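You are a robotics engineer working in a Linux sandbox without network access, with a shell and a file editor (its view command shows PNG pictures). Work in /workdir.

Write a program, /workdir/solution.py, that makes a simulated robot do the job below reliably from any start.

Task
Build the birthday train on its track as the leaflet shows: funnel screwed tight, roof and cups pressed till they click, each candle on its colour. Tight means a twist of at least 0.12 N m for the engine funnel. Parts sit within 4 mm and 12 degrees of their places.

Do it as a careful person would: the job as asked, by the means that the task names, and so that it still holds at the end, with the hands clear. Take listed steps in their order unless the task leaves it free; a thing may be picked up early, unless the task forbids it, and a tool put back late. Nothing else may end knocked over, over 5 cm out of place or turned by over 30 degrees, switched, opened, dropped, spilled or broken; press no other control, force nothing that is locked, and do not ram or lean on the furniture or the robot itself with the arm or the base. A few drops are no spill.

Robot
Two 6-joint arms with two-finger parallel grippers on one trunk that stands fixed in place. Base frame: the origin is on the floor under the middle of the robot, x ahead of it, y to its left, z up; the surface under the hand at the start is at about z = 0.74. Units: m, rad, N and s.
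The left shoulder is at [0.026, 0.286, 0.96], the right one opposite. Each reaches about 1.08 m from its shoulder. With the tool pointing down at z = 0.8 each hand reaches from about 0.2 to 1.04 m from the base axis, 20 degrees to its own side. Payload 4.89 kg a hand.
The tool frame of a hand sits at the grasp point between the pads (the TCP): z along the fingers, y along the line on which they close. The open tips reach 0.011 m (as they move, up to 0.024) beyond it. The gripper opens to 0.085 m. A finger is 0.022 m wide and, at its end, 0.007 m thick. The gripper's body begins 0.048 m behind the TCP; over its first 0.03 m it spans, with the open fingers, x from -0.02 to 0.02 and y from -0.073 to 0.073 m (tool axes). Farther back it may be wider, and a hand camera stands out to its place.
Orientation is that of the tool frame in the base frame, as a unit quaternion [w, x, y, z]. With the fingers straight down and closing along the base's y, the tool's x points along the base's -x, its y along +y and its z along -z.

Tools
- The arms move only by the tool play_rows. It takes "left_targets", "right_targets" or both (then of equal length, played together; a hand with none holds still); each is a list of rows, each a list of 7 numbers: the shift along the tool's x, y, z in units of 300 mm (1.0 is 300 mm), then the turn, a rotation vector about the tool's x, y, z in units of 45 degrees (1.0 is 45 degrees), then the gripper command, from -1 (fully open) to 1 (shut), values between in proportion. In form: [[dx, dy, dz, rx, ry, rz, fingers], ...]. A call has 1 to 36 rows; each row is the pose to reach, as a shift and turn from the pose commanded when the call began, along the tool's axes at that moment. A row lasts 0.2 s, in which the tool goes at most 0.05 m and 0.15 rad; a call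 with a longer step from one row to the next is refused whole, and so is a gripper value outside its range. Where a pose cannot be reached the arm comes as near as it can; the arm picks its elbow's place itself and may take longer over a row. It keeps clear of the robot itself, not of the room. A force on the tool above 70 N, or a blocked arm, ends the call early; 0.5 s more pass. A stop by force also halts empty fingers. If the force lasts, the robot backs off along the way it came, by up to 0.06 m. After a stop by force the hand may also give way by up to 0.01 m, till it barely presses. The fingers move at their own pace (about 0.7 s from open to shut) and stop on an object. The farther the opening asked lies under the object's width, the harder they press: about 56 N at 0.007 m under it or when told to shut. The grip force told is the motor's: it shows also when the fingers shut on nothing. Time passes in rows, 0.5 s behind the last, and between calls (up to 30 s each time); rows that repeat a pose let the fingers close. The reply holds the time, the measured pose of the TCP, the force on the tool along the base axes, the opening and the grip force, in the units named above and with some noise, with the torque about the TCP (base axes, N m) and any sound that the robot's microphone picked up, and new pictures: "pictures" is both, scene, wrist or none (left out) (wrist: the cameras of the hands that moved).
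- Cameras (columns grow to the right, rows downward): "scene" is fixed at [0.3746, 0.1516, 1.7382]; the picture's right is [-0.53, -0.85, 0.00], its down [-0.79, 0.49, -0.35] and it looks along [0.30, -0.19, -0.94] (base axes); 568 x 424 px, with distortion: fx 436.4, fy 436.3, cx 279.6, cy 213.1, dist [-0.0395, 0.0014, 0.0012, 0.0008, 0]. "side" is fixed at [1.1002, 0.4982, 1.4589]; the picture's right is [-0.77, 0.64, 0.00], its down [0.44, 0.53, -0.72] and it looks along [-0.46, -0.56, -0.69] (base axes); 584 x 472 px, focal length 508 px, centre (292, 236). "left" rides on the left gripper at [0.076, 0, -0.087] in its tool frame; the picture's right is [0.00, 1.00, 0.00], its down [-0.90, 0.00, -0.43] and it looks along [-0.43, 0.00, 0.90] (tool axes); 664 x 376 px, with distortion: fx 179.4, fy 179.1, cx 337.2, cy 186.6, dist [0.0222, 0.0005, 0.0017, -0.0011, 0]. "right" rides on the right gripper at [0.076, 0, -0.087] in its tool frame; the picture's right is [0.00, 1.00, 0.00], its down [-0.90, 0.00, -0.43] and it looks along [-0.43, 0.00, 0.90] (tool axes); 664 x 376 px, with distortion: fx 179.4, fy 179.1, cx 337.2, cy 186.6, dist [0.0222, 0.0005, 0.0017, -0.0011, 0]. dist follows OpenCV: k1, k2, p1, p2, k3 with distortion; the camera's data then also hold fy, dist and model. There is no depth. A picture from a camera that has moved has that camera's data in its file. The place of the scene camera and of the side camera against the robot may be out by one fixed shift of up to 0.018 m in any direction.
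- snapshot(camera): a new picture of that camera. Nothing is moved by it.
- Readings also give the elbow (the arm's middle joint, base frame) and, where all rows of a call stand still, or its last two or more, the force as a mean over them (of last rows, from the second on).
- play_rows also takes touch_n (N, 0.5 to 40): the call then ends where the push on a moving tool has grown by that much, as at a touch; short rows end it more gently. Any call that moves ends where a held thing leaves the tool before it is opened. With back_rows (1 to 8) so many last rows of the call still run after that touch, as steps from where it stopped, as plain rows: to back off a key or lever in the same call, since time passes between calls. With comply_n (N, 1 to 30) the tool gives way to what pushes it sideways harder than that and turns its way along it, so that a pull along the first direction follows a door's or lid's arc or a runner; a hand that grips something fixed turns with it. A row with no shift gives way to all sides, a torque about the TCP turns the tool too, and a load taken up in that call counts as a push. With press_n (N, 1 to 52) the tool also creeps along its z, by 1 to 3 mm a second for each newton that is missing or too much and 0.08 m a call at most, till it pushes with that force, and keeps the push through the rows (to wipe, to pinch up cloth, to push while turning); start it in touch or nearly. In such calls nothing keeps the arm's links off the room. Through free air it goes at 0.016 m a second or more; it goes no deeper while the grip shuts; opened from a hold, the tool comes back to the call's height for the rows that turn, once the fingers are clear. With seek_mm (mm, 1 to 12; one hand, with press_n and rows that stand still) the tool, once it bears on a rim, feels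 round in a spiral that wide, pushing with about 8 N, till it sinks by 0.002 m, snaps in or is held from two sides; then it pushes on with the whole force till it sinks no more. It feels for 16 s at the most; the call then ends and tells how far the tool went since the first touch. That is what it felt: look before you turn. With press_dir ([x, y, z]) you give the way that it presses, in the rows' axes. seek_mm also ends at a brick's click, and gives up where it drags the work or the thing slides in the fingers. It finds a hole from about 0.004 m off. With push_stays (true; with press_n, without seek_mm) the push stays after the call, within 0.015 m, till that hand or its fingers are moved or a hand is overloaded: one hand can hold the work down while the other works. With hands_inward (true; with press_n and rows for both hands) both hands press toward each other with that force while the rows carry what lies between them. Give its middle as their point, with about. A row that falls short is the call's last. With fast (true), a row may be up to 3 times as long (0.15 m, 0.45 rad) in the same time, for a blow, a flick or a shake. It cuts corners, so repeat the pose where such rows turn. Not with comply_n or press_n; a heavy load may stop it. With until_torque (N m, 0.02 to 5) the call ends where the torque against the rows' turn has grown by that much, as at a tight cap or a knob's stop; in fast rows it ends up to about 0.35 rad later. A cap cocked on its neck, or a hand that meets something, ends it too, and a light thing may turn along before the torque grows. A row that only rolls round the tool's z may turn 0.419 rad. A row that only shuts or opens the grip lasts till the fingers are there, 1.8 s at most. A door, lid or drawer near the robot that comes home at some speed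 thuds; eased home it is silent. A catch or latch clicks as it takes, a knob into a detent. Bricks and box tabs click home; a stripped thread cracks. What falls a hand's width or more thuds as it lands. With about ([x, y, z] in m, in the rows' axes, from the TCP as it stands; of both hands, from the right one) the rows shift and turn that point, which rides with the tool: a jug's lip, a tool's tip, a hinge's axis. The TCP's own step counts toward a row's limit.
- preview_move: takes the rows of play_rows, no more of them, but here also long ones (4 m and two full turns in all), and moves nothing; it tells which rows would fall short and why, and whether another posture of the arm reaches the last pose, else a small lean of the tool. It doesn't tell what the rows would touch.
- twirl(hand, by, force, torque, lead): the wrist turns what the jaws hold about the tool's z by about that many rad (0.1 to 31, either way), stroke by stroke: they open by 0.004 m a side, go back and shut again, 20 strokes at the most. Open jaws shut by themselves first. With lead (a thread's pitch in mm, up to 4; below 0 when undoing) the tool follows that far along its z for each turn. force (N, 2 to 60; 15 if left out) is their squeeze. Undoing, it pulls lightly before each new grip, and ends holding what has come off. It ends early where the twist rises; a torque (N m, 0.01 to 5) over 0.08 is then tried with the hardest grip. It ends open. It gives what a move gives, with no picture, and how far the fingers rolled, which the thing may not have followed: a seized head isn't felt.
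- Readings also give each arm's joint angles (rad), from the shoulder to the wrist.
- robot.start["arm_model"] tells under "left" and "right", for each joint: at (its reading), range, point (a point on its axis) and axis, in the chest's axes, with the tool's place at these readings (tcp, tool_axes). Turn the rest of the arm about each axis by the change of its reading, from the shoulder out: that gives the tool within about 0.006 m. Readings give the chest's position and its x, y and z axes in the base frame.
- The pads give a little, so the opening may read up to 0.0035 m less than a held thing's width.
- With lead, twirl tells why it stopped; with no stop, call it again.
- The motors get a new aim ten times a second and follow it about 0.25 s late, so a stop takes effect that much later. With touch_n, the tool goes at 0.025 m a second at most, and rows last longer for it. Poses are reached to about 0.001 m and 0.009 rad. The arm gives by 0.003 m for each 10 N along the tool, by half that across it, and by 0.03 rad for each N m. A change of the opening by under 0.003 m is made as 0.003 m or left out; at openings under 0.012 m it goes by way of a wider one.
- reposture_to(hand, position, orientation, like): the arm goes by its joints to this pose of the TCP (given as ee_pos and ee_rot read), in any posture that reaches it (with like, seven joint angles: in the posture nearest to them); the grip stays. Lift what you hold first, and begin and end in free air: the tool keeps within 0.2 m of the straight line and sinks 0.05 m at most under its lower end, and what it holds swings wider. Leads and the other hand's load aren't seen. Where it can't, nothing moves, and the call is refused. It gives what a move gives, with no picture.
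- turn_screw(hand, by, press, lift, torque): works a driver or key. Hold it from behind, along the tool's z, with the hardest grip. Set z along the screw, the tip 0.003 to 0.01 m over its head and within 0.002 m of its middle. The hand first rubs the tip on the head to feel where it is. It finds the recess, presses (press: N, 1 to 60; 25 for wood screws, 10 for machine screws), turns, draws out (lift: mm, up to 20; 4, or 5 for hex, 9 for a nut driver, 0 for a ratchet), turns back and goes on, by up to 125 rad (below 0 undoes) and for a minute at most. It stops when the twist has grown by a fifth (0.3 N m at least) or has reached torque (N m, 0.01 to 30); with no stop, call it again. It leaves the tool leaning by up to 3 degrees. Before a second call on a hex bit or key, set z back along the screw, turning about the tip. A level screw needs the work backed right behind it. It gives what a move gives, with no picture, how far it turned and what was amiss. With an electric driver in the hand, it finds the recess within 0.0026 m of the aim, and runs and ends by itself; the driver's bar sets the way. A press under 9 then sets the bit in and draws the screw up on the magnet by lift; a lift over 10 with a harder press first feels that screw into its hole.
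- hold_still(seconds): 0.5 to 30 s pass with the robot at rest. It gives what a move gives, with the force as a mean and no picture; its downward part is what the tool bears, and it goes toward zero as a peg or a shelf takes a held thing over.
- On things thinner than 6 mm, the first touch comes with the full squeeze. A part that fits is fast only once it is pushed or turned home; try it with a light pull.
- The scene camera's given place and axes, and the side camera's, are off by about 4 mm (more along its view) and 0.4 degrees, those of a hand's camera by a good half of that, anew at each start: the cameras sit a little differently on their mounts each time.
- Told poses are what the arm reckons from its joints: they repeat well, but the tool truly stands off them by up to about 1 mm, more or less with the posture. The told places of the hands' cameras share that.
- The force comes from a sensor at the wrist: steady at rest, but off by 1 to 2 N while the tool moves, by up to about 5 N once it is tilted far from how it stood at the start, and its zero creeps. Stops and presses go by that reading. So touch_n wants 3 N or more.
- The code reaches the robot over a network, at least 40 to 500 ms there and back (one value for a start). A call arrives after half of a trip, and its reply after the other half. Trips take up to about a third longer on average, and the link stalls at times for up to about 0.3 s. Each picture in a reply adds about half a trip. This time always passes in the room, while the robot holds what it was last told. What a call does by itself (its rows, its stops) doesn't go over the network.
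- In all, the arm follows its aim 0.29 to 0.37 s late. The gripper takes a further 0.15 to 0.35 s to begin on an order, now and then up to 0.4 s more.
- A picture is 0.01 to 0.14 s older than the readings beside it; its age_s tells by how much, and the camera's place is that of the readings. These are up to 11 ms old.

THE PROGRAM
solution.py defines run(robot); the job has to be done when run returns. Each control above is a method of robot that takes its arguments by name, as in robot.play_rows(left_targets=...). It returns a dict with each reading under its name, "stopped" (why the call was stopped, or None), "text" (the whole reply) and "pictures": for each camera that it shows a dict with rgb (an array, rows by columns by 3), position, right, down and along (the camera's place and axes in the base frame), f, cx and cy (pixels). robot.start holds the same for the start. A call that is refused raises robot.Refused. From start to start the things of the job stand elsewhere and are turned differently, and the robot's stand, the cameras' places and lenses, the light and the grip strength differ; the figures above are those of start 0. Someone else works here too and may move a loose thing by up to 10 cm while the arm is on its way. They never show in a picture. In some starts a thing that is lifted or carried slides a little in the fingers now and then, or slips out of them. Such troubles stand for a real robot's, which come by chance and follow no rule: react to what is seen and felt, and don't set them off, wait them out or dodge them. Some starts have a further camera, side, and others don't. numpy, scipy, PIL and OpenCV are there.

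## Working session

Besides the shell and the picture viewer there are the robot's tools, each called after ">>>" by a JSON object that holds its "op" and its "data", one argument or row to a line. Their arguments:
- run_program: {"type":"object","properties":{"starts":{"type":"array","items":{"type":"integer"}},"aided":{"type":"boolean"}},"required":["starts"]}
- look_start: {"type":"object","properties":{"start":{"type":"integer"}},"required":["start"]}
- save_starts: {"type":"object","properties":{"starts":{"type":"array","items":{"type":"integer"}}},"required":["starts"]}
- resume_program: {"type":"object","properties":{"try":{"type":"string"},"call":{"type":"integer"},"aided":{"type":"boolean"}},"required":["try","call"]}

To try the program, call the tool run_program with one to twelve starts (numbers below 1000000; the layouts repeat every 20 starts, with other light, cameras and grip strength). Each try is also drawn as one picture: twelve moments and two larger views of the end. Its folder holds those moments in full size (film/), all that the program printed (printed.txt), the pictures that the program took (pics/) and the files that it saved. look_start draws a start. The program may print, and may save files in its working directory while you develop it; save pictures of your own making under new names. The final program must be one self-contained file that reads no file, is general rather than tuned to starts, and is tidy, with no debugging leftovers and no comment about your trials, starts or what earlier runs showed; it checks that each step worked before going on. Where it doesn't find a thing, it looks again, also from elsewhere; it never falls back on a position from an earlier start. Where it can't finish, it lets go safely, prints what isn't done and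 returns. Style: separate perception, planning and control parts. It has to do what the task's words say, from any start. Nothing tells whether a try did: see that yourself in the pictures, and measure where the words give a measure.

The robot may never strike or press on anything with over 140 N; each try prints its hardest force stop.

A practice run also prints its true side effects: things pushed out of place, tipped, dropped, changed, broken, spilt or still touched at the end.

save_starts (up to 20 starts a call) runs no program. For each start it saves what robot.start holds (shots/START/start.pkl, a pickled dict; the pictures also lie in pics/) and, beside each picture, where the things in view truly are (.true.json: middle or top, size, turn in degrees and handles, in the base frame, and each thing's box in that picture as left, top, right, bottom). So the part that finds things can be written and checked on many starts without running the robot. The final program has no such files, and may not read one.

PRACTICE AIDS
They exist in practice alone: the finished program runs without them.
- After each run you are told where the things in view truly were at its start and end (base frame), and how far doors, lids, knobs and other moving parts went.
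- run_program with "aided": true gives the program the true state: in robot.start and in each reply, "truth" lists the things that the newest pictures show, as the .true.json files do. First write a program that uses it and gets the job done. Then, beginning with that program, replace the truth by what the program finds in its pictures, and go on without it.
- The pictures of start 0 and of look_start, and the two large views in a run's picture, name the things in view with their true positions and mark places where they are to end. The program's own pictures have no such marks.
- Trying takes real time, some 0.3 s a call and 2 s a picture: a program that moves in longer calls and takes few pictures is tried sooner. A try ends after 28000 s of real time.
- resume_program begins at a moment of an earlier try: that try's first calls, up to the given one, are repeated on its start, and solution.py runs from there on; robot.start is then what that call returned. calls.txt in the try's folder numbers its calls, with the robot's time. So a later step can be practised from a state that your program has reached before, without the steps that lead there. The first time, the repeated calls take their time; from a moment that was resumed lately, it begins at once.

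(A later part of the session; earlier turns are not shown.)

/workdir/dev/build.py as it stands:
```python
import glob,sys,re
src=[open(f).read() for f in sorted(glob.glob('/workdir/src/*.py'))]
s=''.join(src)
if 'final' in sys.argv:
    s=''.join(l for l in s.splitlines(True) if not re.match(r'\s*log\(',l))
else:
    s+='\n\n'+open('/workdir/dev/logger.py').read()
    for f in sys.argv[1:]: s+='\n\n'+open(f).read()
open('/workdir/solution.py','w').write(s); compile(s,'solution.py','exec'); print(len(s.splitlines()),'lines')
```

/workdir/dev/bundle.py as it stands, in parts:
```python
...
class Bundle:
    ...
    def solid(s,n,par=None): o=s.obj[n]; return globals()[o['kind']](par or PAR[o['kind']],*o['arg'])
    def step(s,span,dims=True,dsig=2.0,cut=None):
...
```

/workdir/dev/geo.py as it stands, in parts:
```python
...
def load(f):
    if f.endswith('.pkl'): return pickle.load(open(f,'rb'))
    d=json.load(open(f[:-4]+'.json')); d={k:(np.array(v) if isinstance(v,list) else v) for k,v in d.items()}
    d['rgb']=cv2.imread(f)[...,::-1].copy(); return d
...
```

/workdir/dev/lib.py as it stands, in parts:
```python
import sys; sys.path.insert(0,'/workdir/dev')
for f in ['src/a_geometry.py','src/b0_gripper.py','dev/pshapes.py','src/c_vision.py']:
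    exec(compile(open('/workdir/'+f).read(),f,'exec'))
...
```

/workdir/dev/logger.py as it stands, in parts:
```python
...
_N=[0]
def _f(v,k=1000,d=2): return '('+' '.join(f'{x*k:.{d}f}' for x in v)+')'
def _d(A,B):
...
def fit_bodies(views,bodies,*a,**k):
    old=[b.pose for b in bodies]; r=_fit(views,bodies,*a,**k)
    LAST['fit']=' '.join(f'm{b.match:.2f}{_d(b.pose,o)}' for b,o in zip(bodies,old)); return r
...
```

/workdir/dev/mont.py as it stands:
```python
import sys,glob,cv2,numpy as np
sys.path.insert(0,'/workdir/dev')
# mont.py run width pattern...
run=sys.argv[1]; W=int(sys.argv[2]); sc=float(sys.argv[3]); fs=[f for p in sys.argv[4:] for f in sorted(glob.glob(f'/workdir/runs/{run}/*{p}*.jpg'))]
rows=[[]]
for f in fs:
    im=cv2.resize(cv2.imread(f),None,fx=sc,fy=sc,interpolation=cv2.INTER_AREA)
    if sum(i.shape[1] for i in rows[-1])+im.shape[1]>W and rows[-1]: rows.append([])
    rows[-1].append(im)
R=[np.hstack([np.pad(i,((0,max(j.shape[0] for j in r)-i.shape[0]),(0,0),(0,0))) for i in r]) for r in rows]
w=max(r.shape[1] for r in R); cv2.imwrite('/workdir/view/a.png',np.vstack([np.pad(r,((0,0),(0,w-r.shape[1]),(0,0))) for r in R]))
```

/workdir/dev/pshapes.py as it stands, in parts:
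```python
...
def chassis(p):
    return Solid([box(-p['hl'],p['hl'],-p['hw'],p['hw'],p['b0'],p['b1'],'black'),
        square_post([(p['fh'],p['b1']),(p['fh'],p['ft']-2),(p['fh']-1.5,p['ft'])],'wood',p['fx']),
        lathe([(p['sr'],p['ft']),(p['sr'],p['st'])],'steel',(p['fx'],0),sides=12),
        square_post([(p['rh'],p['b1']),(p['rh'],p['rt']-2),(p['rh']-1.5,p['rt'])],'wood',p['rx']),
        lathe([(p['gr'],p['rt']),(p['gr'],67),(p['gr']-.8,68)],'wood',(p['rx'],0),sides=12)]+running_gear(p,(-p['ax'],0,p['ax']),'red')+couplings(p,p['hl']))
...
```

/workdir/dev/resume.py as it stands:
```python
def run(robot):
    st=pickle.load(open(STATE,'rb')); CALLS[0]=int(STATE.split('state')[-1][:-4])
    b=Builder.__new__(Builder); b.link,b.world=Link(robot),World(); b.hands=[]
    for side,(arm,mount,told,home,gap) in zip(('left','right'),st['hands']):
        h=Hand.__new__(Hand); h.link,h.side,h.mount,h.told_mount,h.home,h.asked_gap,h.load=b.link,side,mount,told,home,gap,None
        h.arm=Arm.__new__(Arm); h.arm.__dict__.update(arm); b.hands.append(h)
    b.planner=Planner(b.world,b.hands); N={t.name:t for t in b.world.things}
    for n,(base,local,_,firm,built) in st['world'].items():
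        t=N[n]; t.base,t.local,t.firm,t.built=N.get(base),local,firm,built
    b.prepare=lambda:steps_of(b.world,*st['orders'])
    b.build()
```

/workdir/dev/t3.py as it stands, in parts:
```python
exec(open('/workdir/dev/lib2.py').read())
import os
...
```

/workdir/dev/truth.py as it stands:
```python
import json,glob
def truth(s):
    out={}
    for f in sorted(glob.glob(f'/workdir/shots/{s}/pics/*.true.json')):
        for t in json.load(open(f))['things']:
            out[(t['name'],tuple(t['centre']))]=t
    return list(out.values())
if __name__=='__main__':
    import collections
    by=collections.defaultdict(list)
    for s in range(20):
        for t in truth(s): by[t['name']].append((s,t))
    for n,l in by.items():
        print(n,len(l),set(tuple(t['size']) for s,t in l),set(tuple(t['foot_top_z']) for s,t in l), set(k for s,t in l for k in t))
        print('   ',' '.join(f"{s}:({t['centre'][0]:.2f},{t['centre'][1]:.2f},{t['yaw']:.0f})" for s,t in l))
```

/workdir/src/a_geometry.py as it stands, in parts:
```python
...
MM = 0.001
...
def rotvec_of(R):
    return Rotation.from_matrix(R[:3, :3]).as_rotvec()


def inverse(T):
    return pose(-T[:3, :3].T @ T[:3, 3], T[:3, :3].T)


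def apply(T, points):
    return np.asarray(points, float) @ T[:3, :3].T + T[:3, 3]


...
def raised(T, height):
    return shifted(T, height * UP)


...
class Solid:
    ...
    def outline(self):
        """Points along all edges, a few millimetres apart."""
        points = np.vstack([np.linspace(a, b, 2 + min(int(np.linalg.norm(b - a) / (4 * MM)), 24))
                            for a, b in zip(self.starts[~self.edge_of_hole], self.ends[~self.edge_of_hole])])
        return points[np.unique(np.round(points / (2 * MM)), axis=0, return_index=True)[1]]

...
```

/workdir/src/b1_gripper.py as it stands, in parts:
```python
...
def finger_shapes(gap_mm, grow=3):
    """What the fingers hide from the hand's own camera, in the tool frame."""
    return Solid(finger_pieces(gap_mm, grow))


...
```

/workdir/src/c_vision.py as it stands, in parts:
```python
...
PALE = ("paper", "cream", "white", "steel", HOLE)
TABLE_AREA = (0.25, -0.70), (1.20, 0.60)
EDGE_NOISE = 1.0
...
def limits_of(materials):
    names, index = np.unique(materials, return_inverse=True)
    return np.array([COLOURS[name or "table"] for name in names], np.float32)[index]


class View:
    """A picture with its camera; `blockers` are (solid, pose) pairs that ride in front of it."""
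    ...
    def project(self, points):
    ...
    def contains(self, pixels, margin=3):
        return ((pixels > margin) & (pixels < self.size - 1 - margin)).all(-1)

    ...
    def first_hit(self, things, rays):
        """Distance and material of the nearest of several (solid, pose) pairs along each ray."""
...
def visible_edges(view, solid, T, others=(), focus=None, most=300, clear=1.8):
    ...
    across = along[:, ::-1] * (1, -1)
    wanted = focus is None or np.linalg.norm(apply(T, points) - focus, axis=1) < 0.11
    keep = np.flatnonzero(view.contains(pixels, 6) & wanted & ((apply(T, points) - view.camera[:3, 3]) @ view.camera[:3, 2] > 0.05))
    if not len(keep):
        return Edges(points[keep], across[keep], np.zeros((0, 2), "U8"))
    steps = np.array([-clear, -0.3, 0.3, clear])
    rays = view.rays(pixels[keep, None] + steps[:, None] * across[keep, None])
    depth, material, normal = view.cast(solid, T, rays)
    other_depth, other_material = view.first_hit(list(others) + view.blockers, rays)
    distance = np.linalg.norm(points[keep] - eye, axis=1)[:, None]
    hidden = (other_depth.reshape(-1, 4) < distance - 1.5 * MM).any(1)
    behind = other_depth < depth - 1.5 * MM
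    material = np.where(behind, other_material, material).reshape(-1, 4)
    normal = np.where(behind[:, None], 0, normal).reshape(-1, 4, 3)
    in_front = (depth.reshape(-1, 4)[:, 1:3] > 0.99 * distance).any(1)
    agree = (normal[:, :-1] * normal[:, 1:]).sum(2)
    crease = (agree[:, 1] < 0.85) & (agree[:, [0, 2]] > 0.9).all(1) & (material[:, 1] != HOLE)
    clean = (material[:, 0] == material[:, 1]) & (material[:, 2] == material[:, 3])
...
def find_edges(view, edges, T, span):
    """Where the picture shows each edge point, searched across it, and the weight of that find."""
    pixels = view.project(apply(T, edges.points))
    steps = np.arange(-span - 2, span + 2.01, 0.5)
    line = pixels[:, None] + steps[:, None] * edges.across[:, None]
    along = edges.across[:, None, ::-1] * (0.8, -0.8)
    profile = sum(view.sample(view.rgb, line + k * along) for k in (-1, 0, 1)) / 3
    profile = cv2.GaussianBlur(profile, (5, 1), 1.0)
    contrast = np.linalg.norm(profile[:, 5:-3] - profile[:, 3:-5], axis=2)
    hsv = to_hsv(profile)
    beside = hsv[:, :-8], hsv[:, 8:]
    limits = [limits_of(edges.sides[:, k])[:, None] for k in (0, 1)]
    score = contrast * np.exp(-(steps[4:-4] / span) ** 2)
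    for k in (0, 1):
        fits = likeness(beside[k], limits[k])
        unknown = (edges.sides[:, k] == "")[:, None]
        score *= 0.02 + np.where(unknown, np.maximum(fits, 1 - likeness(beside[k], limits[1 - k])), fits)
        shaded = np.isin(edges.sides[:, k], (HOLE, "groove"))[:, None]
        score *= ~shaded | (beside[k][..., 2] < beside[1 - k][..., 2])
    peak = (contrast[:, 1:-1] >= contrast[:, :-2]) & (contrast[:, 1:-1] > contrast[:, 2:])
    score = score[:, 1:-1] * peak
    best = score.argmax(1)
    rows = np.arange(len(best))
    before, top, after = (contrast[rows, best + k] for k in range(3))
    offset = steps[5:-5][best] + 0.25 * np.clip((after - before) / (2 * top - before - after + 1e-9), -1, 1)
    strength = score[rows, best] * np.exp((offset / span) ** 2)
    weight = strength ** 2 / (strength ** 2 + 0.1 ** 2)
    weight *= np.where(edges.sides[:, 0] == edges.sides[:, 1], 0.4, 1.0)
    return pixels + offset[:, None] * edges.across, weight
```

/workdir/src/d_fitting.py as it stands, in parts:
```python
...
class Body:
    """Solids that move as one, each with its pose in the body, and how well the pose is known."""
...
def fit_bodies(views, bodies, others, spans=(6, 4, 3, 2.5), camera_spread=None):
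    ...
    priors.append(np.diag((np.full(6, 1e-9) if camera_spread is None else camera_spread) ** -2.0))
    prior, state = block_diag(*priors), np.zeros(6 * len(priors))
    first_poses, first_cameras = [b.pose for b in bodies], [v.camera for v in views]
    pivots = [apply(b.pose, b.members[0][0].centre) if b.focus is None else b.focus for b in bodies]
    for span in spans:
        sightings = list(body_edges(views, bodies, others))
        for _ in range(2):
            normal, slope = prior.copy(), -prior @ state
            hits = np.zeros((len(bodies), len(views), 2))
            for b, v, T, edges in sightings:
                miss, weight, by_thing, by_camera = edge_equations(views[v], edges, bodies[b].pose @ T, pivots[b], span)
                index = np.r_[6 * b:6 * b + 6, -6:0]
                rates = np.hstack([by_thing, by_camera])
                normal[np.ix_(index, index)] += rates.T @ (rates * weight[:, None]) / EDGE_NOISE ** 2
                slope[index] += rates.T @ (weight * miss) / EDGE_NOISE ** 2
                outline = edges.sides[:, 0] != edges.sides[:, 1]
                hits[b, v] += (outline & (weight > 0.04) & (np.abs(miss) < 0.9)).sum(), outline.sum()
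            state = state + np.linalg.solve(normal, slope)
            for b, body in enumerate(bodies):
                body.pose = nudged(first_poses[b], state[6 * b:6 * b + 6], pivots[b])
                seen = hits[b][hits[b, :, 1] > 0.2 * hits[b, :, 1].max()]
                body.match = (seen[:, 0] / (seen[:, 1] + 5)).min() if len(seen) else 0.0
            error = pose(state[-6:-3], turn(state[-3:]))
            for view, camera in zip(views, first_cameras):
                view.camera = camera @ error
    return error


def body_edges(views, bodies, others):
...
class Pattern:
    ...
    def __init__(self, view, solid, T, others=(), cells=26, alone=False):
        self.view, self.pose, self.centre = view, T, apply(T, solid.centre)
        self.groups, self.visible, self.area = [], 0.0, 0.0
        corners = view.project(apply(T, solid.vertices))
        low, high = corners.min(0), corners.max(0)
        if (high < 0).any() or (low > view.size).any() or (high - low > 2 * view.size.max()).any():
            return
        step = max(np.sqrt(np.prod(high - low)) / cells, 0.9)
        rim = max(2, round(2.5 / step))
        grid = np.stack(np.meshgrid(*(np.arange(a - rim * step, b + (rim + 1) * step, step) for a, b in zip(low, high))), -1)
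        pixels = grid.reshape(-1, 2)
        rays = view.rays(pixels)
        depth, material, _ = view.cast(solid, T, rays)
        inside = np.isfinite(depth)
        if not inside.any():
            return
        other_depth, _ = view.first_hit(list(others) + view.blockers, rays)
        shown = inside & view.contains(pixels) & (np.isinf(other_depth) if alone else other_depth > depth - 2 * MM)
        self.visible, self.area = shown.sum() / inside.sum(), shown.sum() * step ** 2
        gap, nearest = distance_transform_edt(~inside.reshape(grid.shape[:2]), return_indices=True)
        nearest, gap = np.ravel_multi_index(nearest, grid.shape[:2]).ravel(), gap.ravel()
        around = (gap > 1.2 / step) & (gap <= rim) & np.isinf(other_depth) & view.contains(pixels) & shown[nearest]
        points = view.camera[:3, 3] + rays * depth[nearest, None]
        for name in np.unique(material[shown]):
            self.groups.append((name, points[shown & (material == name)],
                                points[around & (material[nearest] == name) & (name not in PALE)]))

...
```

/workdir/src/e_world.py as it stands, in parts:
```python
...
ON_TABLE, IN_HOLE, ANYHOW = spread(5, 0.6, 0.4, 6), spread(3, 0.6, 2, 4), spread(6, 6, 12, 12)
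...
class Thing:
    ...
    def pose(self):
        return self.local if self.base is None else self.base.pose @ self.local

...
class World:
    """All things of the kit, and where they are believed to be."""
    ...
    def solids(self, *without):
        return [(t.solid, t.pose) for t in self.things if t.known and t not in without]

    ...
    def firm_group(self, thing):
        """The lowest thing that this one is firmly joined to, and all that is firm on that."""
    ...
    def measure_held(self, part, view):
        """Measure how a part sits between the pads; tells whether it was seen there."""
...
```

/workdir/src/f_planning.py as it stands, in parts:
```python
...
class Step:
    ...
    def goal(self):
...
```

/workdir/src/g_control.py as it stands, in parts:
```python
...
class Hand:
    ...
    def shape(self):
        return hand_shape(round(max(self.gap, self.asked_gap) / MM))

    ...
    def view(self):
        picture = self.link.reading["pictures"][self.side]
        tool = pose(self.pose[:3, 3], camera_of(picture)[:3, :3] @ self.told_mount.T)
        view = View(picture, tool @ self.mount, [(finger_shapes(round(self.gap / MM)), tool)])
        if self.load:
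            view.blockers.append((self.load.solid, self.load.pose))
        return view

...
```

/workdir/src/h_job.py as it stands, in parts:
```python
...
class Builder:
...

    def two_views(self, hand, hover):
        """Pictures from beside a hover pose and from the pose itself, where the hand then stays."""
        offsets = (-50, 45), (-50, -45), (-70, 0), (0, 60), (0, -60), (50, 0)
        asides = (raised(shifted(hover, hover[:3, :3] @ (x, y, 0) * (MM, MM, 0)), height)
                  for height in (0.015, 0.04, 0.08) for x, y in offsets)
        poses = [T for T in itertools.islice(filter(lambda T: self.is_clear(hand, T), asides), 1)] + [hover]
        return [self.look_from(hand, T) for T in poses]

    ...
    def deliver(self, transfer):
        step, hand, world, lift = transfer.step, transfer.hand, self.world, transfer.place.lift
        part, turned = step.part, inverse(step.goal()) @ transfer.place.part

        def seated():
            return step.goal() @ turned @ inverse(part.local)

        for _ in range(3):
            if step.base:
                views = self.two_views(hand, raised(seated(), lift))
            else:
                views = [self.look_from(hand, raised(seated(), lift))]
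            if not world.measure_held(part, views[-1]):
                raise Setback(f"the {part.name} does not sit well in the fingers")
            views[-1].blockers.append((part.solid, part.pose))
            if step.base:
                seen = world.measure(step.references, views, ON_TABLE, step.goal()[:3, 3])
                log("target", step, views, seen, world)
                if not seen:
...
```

```bash
cd /workdir && cat runs/009_start1/printed.txt | cut -c1-260 | head -80; ls runs/009_start1 | tail -60 | tr '\n' ' '; python dev/mont.py 009_start1 1700 1 target_pink inhand_pink
```

```text
SURVEY missing []
CAL right pink wagon m0.71(-2.05 4.47 0.23)(-0.03 -0.00 -0.80) (-0.50 0.95 -0.60) (-0.03 0.20 -0.17)
CAL left purple wagon m0.71(-0.84 3.67 -0.15)(-0.01 0.01 1.76) (1.91 -1.06 -0.15) (-0.02 0.11 0.13)
LEAF [('pink', 'teal', 'yellow', 'purple'), ('orange', 'green')] m0.87(-0.86 -1.67 0.23)(0.79 -0.22 0.60)
  t 73.5 cpu 21 call 22
-- chassis seen True m0.77(-0.15 0.89 -0.49)(0.02 0.14 -0.01) (0.582 0.351 0.740)
    move (0.48 0.19 -0.19)(0.20 0.12 0.03)
  grip left y tilt 0 gap 46.7 F (0.0 0.2 0.7) N 42.8 
  inhand *m0.74(0.10 0.22 -0.14)(-0.02 0.16 0.11) m0.74(0.34 0.22 -0.49)(-0.01 0.07 0.11) gap 46.7
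  target True m0.82(-0.16 0.64 -0.22)(-0.09 0.15 0.03)
    move (-0.04 -0.40 8.61)(0.18 -0.42 -0.06)
    move (0.36 -0.20 0.41)(-0.14 -0.10 -0.14)
  felt (0.36 -0.10 -0.09)(-0.14 -0.10 -0.14) F (0.1 -0.3 0.5) M [0.07, 0.0, 0.02] gap 46.7 stopped in row 8 (left hand): touch
  placed m0.78(0.39 0.45 0.85)(0.55 0.06 0.01)
  t 112.2 cpu 23 call 37
-- cab seen True m0.82(0.37 0.18 -0.36)(-0.08 0.04 -0.92) (0.648 0.138 0.740)
    move (0.22 -0.18 0.29)(0.08 -0.04 -0.25)
  grip left y tilt 0 gap 33.9 F (0.2 0.0 0.9) N 42.5 
  inhand *m0.74(0.33 0.14 -0.07)(0.05 0.19 0.03) m0.74(0.72 0.08 -0.68)(0.25 0.15 0.10) gap 33.9
  target True m0.73(0.51 -0.01 0.18)(0.04 -0.14 0.14)
    move (-0.22 0.62 8.54)(-0.13 0.13 -0.41)
    move (-0.42 0.72 0.54)(-0.13 0.13 0.05)
  felt (-0.02 -0.78 -0.56)(-0.01 0.13 0.05) F (-0.7 0.1 4.0) M [0.05, 0.03, 0.05] gap 33.9 
  placed m0.78(-0.67 -0.71 0.99)(0.36 -0.26 -0.18)
  t 140.9 cpu 24 call 50
-- boiler seen True m0.78(0.60 0.15 -0.39)(0.09 -0.24 0.11) (0.809 0.447 0.740)
    move (0.49 0.06 -0.27)(-0.20 0.03 -0.17)
  grip left y tilt 0 gap 32.8 F (0.2 -0.1 1.0) N 44.0 
  inhand *m0.74(0.05 0.03 -0.20)(-0.17 0.12 0.17) m0.75(0.37 0.08 -0.64)(-0.67 0.30 0.20) gap 32.8
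  target True m0.71(0.06 -0.39 0.38)(0.11 -0.02 -0.23)
    move (-0.06 1.10 8.49)(0.16 -0.24 0.08)
    move (0.04 -0.30 0.19)(-0.08 0.17 0.08)
  felt (-0.06 -0.00 -0.61)(-0.08 0.17 0.08) F (-0.5 0.4 3.2) M [0.05, 0.07, 0.04] gap 32.8 
  placed m0.57(-0.91 0.15 -0.11)(-0.34 0.85 -0.08)
  t 171.2 cpu 26 call 62
-- funnel seen True m0.80(0.39 -0.05 -0.27)(0.00 0.08 0.63) (0.409 -0.046 0.739)
    move (-0.58 0.17 0.59)(-0.19 -0.26 0.13)
  grip left y tilt 0 gap 25.9 F (0.2 0.4 0.7) N 43.7 
  inhand *m0.69(-0.15 0.03 -0.17)(0.00 0.05 -0.00) m0.28(-18.40 0.01 17.17)(0.04 -18.98 -0.01) gap 25.9
  target True m0.54(-0.15 0.11 -0.08)(0.06 -0.19 0.47)
    move (0.15 -0.08 8.78)(-0.06 -0.09 -0.61)
    move (0.15 -0.08 0.28)(0.20 0.10 0.32)
  felt (0.65 -0.58 1.58)(-0.32 -0.29 -0.27) F (0.4 0.6 1.1) M [-0.06, 0.04, 0.03] gap 25.9 stopped in row 7 (left hand): touch
  twirled (0.00 0.00 0.00)(0.00 0.00 0.00) F (0.0 -0.1 0.2) M [0.03, 0.01, 0.02] gap 38.4 fingers rolled: 18.326 | strokes: 7
  twirled (0.00 0.00 0.00)(0.00 0.00 0.00) F (0.0 0.0 0.0) M [0.02, 0.0, 0.01] gap 38.4 fingers rolled: 0.646 | strokes: 2 | stopped: the twist at the wrist rose to the torque asked for
  placed m0.69(-0.72 0.62 -0.62)(-0.50 0.47 -0.42)
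  t 291.6 cpu 28 call 77
-- roof seen True m0.91(0.68 0.08 -0.23)(-0.01 -0.04 -0.15) (0.409 0.283 0.740)
    move (0.10 0.45 -0.30)(-0.01 -0.53 -0.14)
  grip left y tilt 1 gap 41.9 F (0.0 -0.3 0.3) N 43.2 
  inhand *m0.81(0.03 0.02 0.17)(-0.01 0.34 0.01) m0.32(-21.74 0.00 27.62)(0.21 -12.24 -0.07) gap 41.9
  target True m0.63(-0.51 0.91 -0.27)(0.05 0.18 0.94)
    move (-0.29 -0.16 8.43)(-0.02 -0.04 -1.00)
    move (-0.49 -0.06 0.23)(-0.03 -0.04 0.03)
  felt (0.41 -0.66 0.93)(-0.03 -0.04 -0.08) F (0.2 0.5 1.4) M [0.0, 0.06, 0.02] gap 41.9 stopped in row 7 (left hand): touch
  pressed (0.71 -0.76 0.73)(-0.03 -0.15 -0.08) F (-0.8 0.8 9.8) M [0.03, 0.12, 0.03] gap 41.9 
  pressed (0.11 -0.56 -0.37)(-0.15 -0.15 -0.08) F (-1.9 0.6 12.7) M [0.03, 0.17, 0.02] gap 41.9 heard: snap
  placed m0.63(0.24 -0.37 0.10)(-0.07 0.22 -0.49)
  t 325.1 cpu 31 call 92
-- pink wagon seen True m0.72(0.96 0.90 0.17)(-0.06 -0.15 -0.46) (0.583 -0.055 0.740)
    move (-0.04 0.47 -0.11)(-0.07 0.19 -0.03)
  grip right y tilt 1 gap 46.7 F (-0.8 -0.1 0.7) N 48.2 
  inhand *m0.49(0.30 0.17 0.00)(0.01 -0.14 -0.00) m0.48(0.68 0.15 -0.40)(0.11 -0.16 0.02) gap 46.7
  target False m0.73(-1.70 -0.28 0.76)(0.14 -0.19 0.42) m0.38(-0.56 -0.63 -0.48)(-0.29 0.05 0.30)
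  inhand *m0.52(0.13 0.02 -0.09)(-0.05 0.02 -0.03) m0.52(0.41 0.02 -0.41)(-0.16 0.26 -0.08) gap 46.7
  target False m0.78(-1.74 -0.59 0.40)(0.07 -0.12 0.35) m0.42(-0.75 -0.68 -0.46)(-0.21 -0.06 0.10)
  inhand *m0.52(0.05 -0.00 -0.08)(-0.02 -0.01 -0.06) m0.51(0.19 -0.01 -0.24)(-0.10 0.09 -0.11) gap 46.7
  target False m0.81(-1.75 -0.27 0.31)(0.06 -0.08 0.33) m0.44(-1.14 -0.58 -0.32)(-0.27 0.19 0.30)
Trying again: the pink wagon does not go in
Traceback (most recent call last):
  File "solution.py", line 1770, in run
    Builder(robot).build()
    ~~~~~~~~~~~~~~~~~~~~^^
  File "solution.py", line 1760, in build
    self.carry_out(step)
    ~~~~~~~~~~~~~~^^^^^^
d010_placed_50.pkl d011_pick_52.pkl d012_inhand_58.pkl d013_target_58.pkl d014_placed_62.pkl d015_pick_64.pkl d016_inhand_70.pkl d017_target_70.pkl d018_placed_77.pkl d019_pick_79.pkl d020_inhand_85.pkl d021_target_85.pkl d022_placed_92.pkl d023_pick_95.pkl d024_inhand_102.pkl d025_target_102.pkl d026_inhand_104.pkl d027_target_104.pkl d028_inhand_106.pkl d029_target_106.pkl film film.png ov001_cal.jpg ov002_cal.jpg ov003_pick_chassis.jpg ov004_inhand_chassis.jpg ov005_target_chassis.jpg ov006_placed_chassis.jpg ov007_pick_cab.jpg ov008_inhand_cab.jpg ov009_target_cab.jpg ov010_placed_cab.jpg ov011_pick_boiler.jpg ov012_inhand_boiler.jpg ov013_target_boiler.jpg ov014_placed_boiler.jpg ov015_pick_funnel.jpg ov016_inhand_funnel.jpg ov017_target_funnel.jpg ov018_placed_funnel.jpg ov019_pick_roof.jpg ov020_inhand_roof.jpg ov021_target_roof.jpg ov022_placed_roof.jpg ov023_pick_pink_wagon.jpg ov024_inhand_pink_wagon.jpg ov025_target_pink_wagon.jpg ov026_inhand_pink_wagon.jpg ov027_target_pink_wagon.jpg ov028_inhand_pink_wagon.jpg ov029_target_pink_wagon.jpg pics printed.txt solution.py state22.pkl state37.pkl state50.pkl state62.pkl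 state77.pkl state92.pkl 
```

View /workdir/view/a.png

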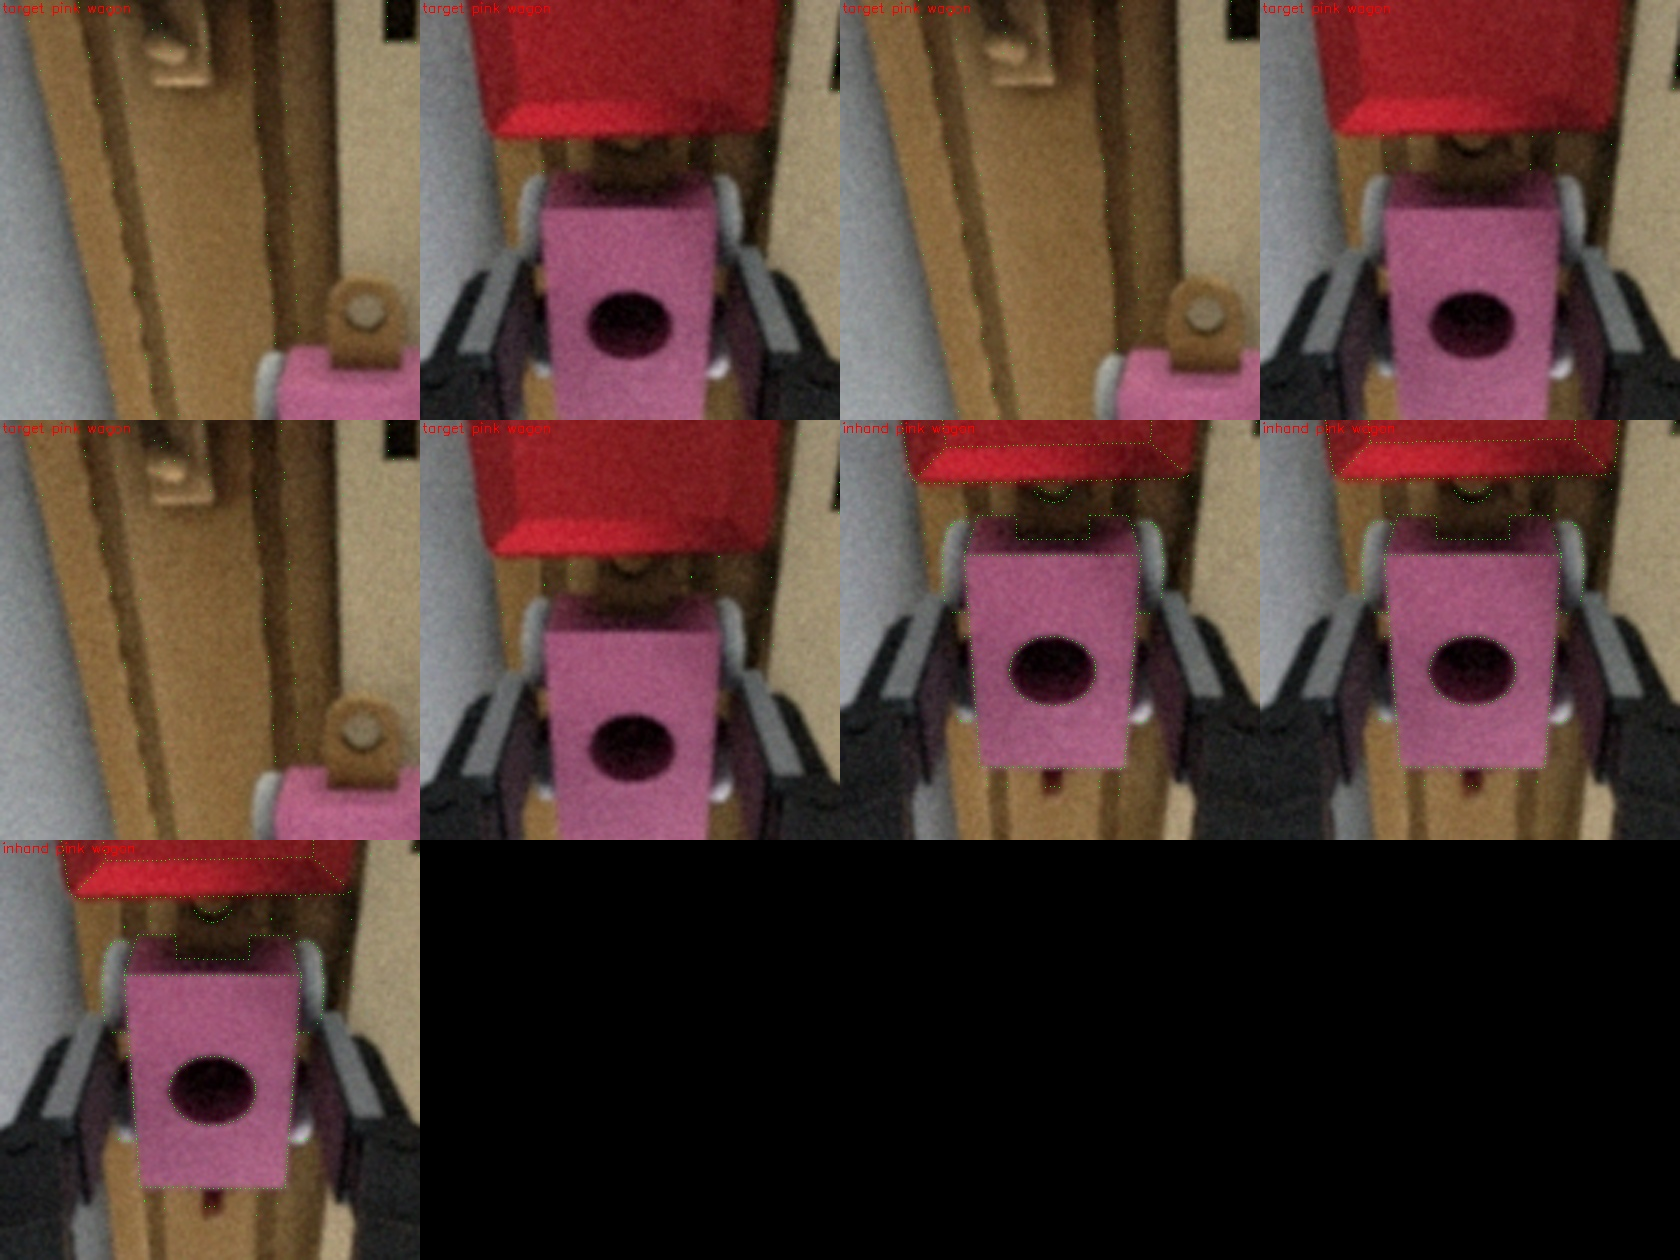

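```bash
cd /workdir && cat > dev/dumps.py <<'E'
exec(open('/workdir/dev/lib2.py').read())
def log(*a): pass
class FakeHand:
    known=True; base=None; firm=False
    def __init__(s,T): s.pose=T
def load_dump(f):
    d=pickle.load(open(f,'rb')); w=World(); N={t.name:t for t in w.things}
    held=None; views=[]
    for n,(base,local,P,firm,built) in d['world'].items():
        t=N[n]; t.base,t.local,t.firm,t.built=N.get(base),local,firm,built
        if base in('left','right'): t.base=FakeHand(P@inverse(local)); held=t
    for v in d['views']:
        p=dict(v['pic']); p['rgb']=cv2.imdecode(p['png'],1)
        V=View(p,v['camera'],[(finger_shapes(round(v['gap']/MM)),v['tool'])]); V.tool=v['tool']; V.gap=v['gap']
        if held: V.blockers.append((held.solid,v['tool']@held.local))
        views.append(V)
    return w,N,views,held
def fv(v,k=1000,d=2): return '('+' '.join(f'{x*k:.{d}f}' for x in v)+')'
def dd(A,B): return fv(A[:3,3]-B[:3,3])+fv(rotvec_of(A[:3,:3]@B[:3,:3].T),57.3)
def diag(view,bodies,others,s=2,name='',half=None):
    """green: inlier, yellow: found off, red: not found"""
    im=cv2.resize(np.clip(view.rgb[...,::-1]*150,0,255).astype(np.uint8),None,fx=s,fy=s,interpolation=cv2.INTER_CUBIC); allp=[]
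    for b,v,T,e in body_edges([view],bodies,others):
        P=bodies[b].pose@T; found,w=find_edges(view,e,P,2.5); px=view.project(apply(P,e.points)); miss=np.linalg.norm(found-px,axis=1); allp.append(px)
        for p,m,ww,sd in zip(px,miss,w,e.sides):
            u=((p+.5)*s-.5).round().astype(int)
            c=(0,0,255) if ww<.04 else (0,255,0) if m<.9 else (0,255,255)
            if sd[0]==sd[1]: c=(255,100,0) if c!=(0,255,0) else (255,255,0)
            im[u[1]:u[1]+2,u[0]:u[0]+2]=c
    if allp:
        a=np.vstack(allp); lo=np.maximum((a.min(0)-12)*s,0).astype(int); hi=((a.max(0)+12)*s).astype(int); im=im[lo[1]:hi[1],lo[0]:hi[0]].copy()
    cv2.putText(im,name,(2,12),0,0.45,(0,0,255),1)
    return im
def sheet(ims,W=1700,out='/workdir/view/a.png'):
    rows=[[]]
    for im in ims:
        if sum(i.shape[1]+4 for i in rows[-1])+im.shape[1]>W and rows[-1]: rows.append([])
        rows[-1].append(im)
    R=[np.hstack([np.pad(i,((0,4+max(j.shape[0] for j in r)-i.shape[0]),(0,4),(0,0))) for i in r]) for r in rows]
    w=max(r.shape[1] for r in R); cv2.imwrite(out,np.vstack([np.pad(r,((0,0),(0,w-r.shape[1]),(0,0))) for r in R]))
def group_body(w,t,unc=None,focus=None):
    g=w.firm_group(t); return Body([(x.solid,inverse(g[0].pose)@x.pose) for x in g],g[0].pose,ON_TABLE if unc is None else unc,focus=focus),g
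E
cat > dev/q1.py <<'E'
exec(open('/workdir/dev/dumps.py').read())
ims=[]
for f in ['runs/009_start1/d025_target_102.pkl']+sorted(glob.glob('runs/009_start2/d*target*'))[-1:]:
    w,N,views,held=load_dump(f)
    b,g=group_body(w,w.chassis); fit_bodies(views,[b],w.solids(held,*g)); print(b.match,dd(b.pose,w.chassis.pose))
    ims+=[diag(v,[b],w.solids(held,*g),3) for v in views]
sheet(ims)
E
export OMP_NUM_THREADS=1; python dev/q1.py
```

```text
0.39893617021276595 (-0.54 -0.61 -0.46)(-0.28 0.06 0.27)
0.2857142857142857 (-0.58 -0.62 -0.02)(0.00 -0.00 0.20)
```

View /workdir/view/a.png

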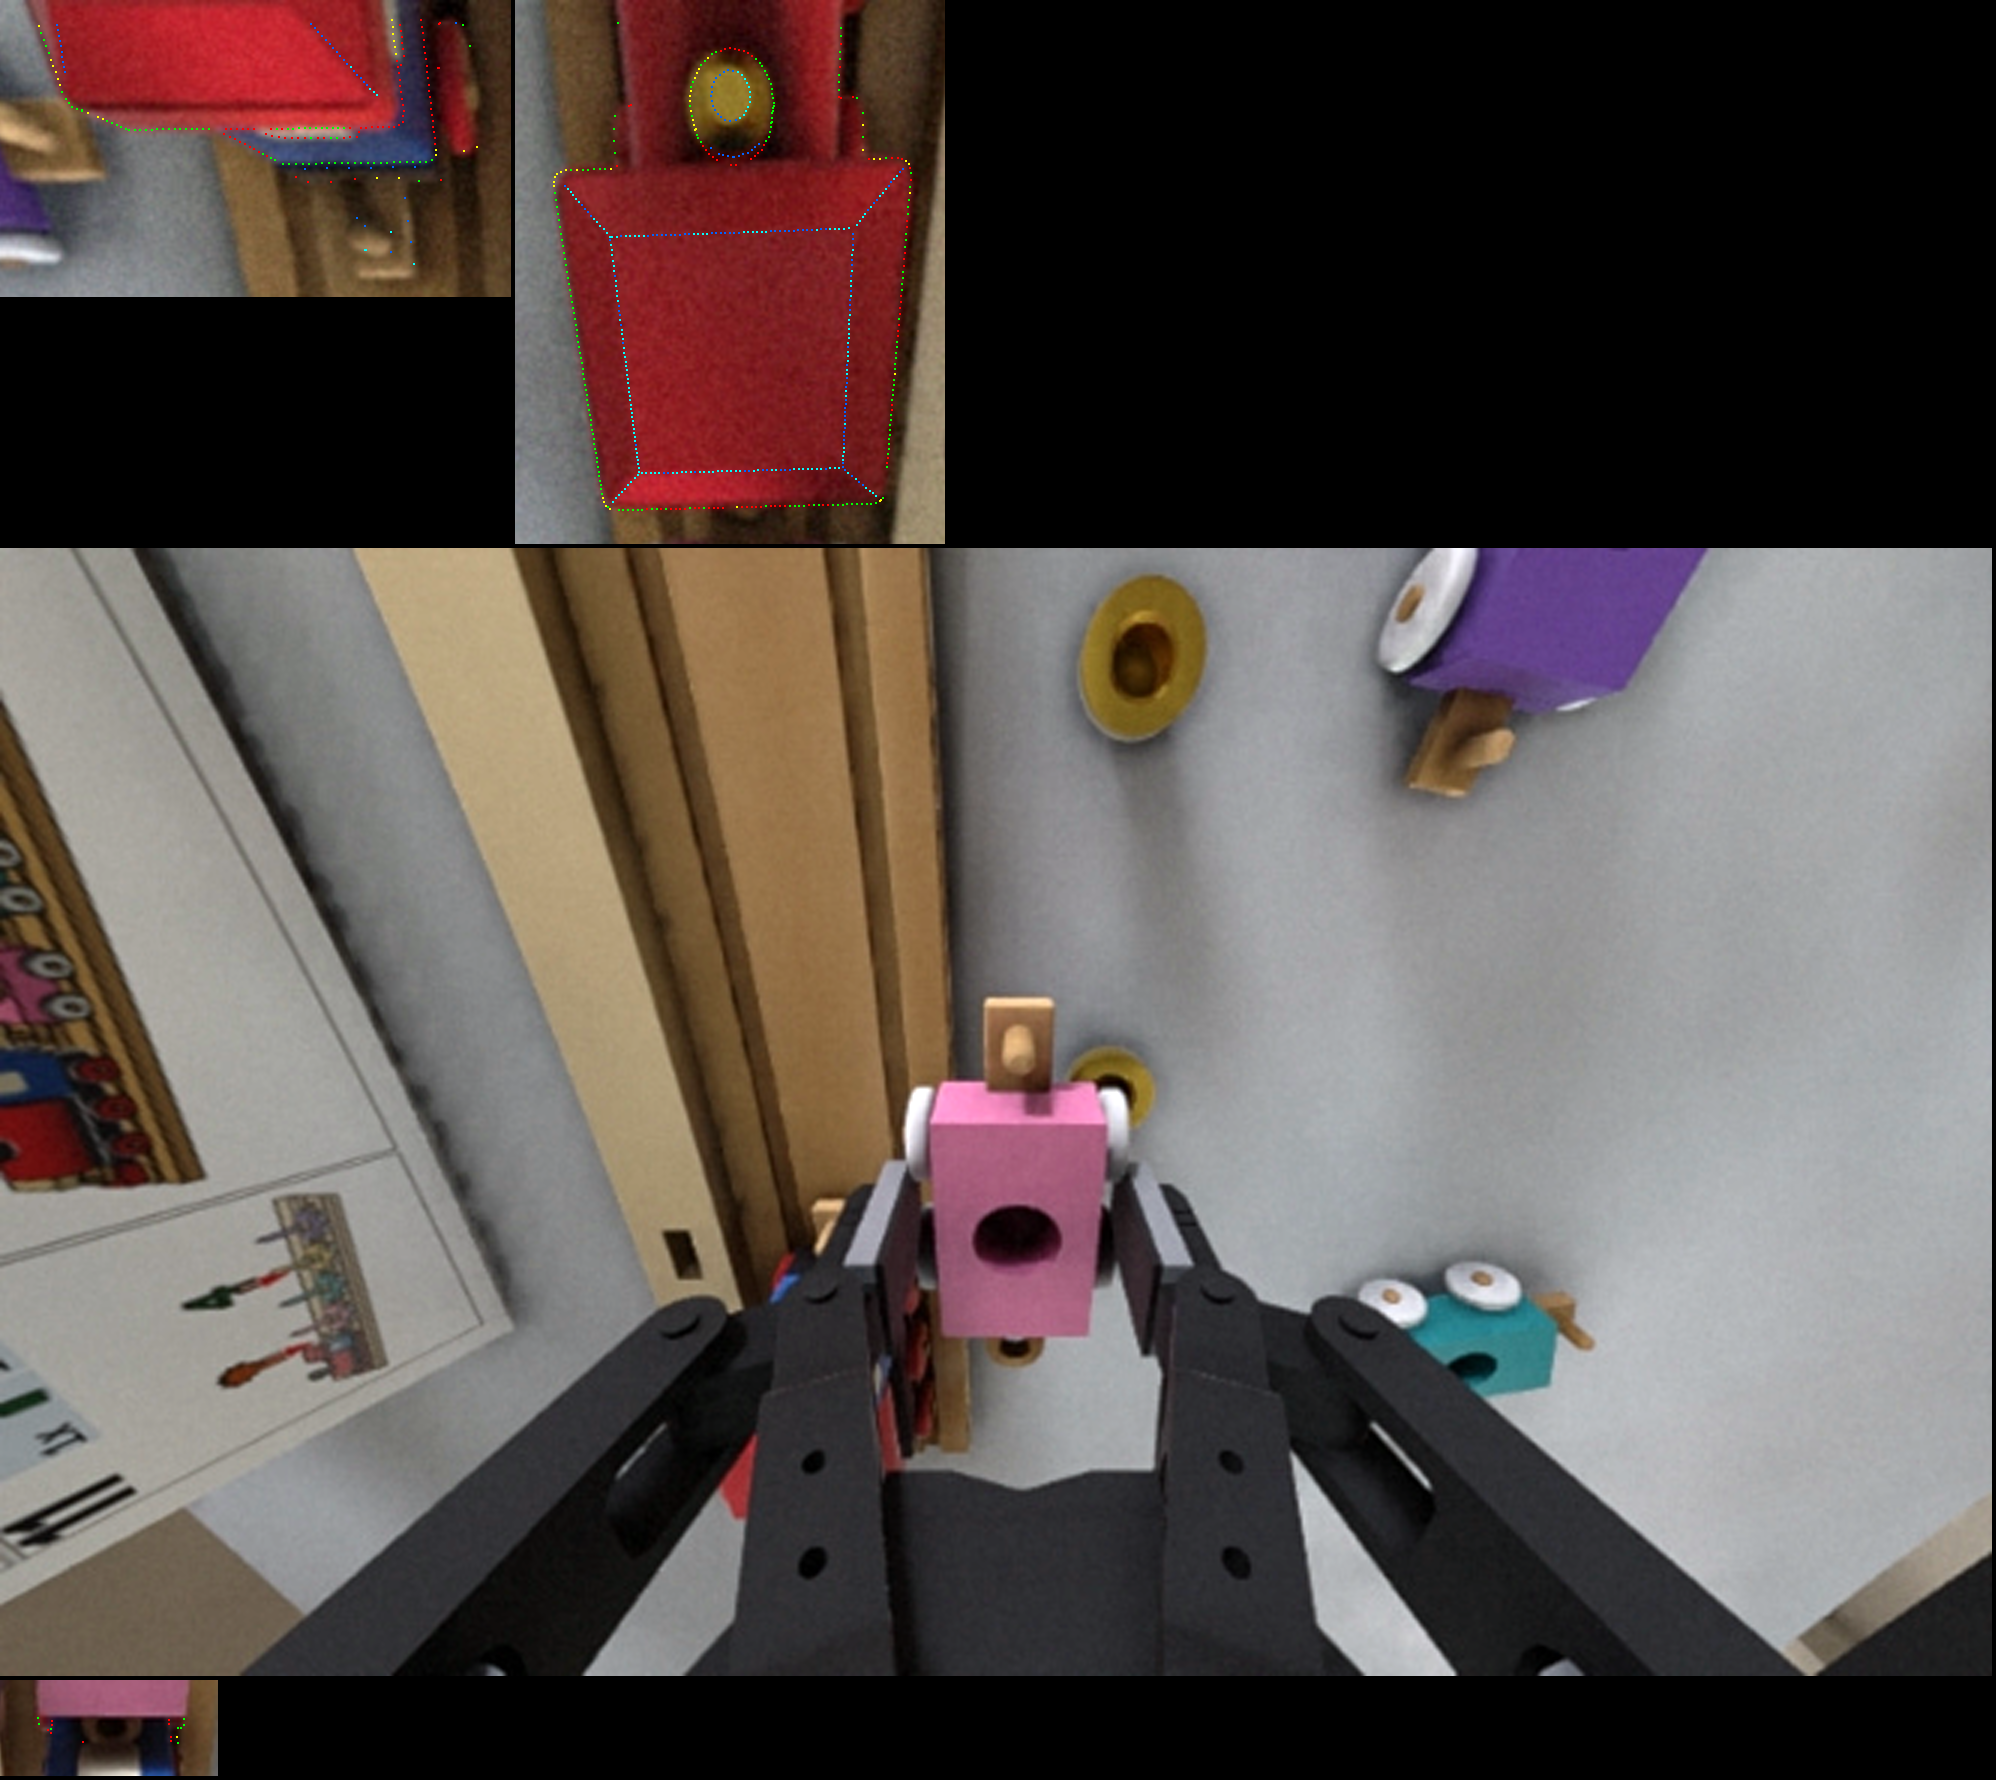

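```bash
cd /workdir && python - <<'E'
import re
def sub(f,a,b,n=1):
    s=open(f).read(); assert s.count(a)>=1,(f,a); open(f,'w').write(s.replace(a,b) if n==0 else s.replace(a,b,n))
sub('src/c_vision.py','''    limits = [limits_of(edges.sides[:, k])[:, None] for k in (0, 1)]
''','''    limits = [limits_of(edges.sides[:, k])[:, None] * IN_SHADOW for k in (0, 1)]
''')
sub('src/c_vision.py','''TABLE_AREA =''','''IN_SHADOW = np.array([1, 1, 1, 1.1, 0.35, 1])
TABLE_AREA =''')
sub('src/d_fitting.py','''            hits = np.zeros((len(bodies), len(views), 2))
''','''            hits = np.zeros((len(bodies), 2))
''')
sub('src/d_fitting.py','''                hits[b, v] += (outline & (weight > 0.04) & (np.abs(miss) < 0.9)).sum(), outline.sum()
''','''                tolerance = np.maximum(0.9, 0.6 * MM * np.linalg.norm(by_thing[:, :3], axis=1))
                hits[b] += (outline & (weight > 0.03) & (np.abs(miss) < tolerance)).sum(), outline.sum()
''')
sub('src/d_fitting.py','''                seen = hits[b][hits[b, :, 1] > 0.2 * hits[b, :, 1].max()]
                body.match = (seen[:, 0] / (seen[:, 1] + 5)).min() if len(seen) else 0.0
''','''                body.match = hits[b, 0] / (hits[b, 1] + 5)
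''')
sub('src/d_fitting.py','''        other_depth, _ = view.first_hit(list(others) + view.blockers, rays)
''','''        other_depth, other_material = view.first_hit(list(others) + view.blockers, rays)
''')
sub('src/d_fitting.py','''        around = (gap > 1.2 / step) & (gap <= rim) & np.isinf(other_depth) & view.contains(pixels) & shown[nearest]
''','''        plain = np.isinf(other_depth) if alone else (other_material != material[nearest]) & (other_depth > depth[nearest])
        around = (gap > 1.2 / step) & (gap <= rim) & plain & view.contains(pixels) & shown[nearest]
''')
sub('src/h_job.py','''    def two_views(self, hand, hover):
        """Pictures from beside a hover pose and from the pose itself, where the hand then stays."""
''','''    def two_views(self, hand, hover, shift=(0, 0, 0)):
        """Pictures from beside a hover pose and from the pose itself, where the hand then stays."""
''')
sub('src/h_job.py','''hover[:3, :3] @ (x, y, 0) * (MM, MM, 0)), height)
                  for height in (0.015, 0.04, 0.08) for x, y in offsets)''','''hover[:3, :3] @ (x, y, 0) * (MM, MM, 0) + shift), height)
                  for height in (0.015, 0.04, 0.07, 0.1) for x, y in offsets)''')
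sub('src/h_job.py','''                views = self.two_views(hand, raised(seated(), lift))
''','''                views = self.two_views(hand, raised(seated(), lift), -0.05 * step.goal()[:3, 0] * bool(step.ahead))
''')
# logger to file
s=open('dev/logger.py').read()
s=s.replace("_N=[0]","_N=[0]\n_print=print\ndef print(*a,**k):\n    with open('log.txt','a') as f: _print(*a,file=f)\n    if str(a[0]).startswith(('Trying','Not done','Done')): _print(*a)",1)
open('dev/logger.py','w').write(s)
E
export OMP_NUM_THREADS=1; cat > dev/q2.py <<'E'
exec(open('/workdir/dev/dumps.py').read())
for f in sorted(glob.glob('runs/009_start*/d*inhand*')):
    w,N,views,held=load_dump(f); v=views[0]; hand=held.base
    out=[]
    def log(what,hand,part,bodies,body,view,world):
        d=inverse(hand.pose); c=pose(part.solid.centre)
        print(f[5:30],part.name,*['%sm%.2f%s'%('*'*(b is body),b.match,dd(d@b.pose@c,part.local@c)) for b in bodies])
    w.measure_held(held,v)
E
python dev/q2.py; python dev/q1.py; echo "STATE='/workdir/runs/009_start1/state92.pkl'" > dev/st.py; python dev/build.py dev/st.py dev/resume.py
```

```text
009_start1/d004_inhand_32 chassis *m0.81(0.12 0.22 -0.16)(-0.03 0.17 0.11) m0.82(0.43 0.23 -0.70)(-0.05 -0.05 0.08)
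009_start1/d008_inhand_45 cab *m0.79(0.33 0.13 -0.13)(0.05 0.13 0.05) m0.80(1.18 0.13 -1.50)(0.06 -0.16 0.10)
009_start1/d012_inhand_58 boiler *m0.75(0.04 0.01 -0.21)(-0.17 0.12 0.14) m0.76(0.65 0.06 -1.01)(-0.82 0.42 0.12)
009_start1/d016_inhand_70 funnel *m0.71(-0.16 0.01 -0.17)(0.01 0.05 -0.00) m0.72(0.77 -0.04 -1.34)(0.12 -0.02 0.00)
009_start1/d020_inhand_85 roof *m0.80(0.12 0.02 0.15)(-0.00 0.28 0.02) m0.79(0.45 0.04 -0.38)(0.05 1.26 0.04)
009_start1/d024_inhand_10 pink wagon *m0.68(0.39 0.15 -0.07)(-0.01 -0.28 0.00) m0.67(0.82 0.16 -0.54)(-0.03 -0.32 -0.06)
009_start1/d026_inhand_10 pink wagon *m0.69(0.22 -0.02 -0.14)(-0.03 -0.07 -0.09) m0.70(0.58 -0.00 -0.58)(-0.16 0.11 -0.13)
009_start1/d028_inhand_10 pink wagon *m0.70(0.13 -0.01 -0.12)(-0.02 -0.09 -0.04) m0.70(0.42 -0.01 -0.46)(-0.07 0.02 -0.07)
009_start2/d004_inhand_31 chassis *m0.78(0.03 0.01 -0.23)(-0.04 0.07 0.18) m0.85(0.39 -0.00 -0.92)(-0.04 -0.22 0.17)
009_start2/d008_inhand_43 cab *m0.88(0.28 -0.09 0.01)(-0.05 0.04 -0.01) m0.88(0.50 -0.07 -0.25)(-0.16 0.10 -0.00)
009_start2/d012_inhand_56 boiler *m0.73(0.10 0.14 -0.10)(0.11 0.23 0.07) m0.74(0.67 0.10 -0.74)(0.36 0.75 0.03)
009_start2/d016_inhand_68 funnel *m0.69(0.09 0.03 0.06)(0.01 -0.01 0.00) m0.68(0.78 0.00 -0.75)(-0.10 -0.43 0.00)
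009_start2/d020_inhand_83 roof *m0.81(0.00 -0.10 0.08)(-0.07 0.30 0.04) m0.77(0.33 -0.07 -0.43)(-0.25 1.32 0.08)
009_start2/d024_inhand_98 pink wagon *m0.66(-0.07 0.22 -0.32)(0.14 0.13 0.07) m0.68(0.14 0.16 -0.63)(0.41 0.25 0.10)
009_start2/d026_inhand_10 pink wagon *m0.69(0.08 0.01 -0.15)(0.08 0.05 -0.05) m0.68(0.28 -0.02 -0.41)(0.22 0.17 -0.04)
009_start2/d028_inhand_10 pink wagon *m0.67(0.07 -0.01 -0.13)(0.04 -0.01 -0.04) m0.67(0.20 -0.04 -0.32)(0.14 0.03 -0.02)
0.5677966101694916 (-0.55 -0.60 -0.46)(-0.28 0.06 0.28)
0.5333333333333333 (-1.51 0.16 0.02)(-0.01 -0.00 1.67)
1864 lines
```

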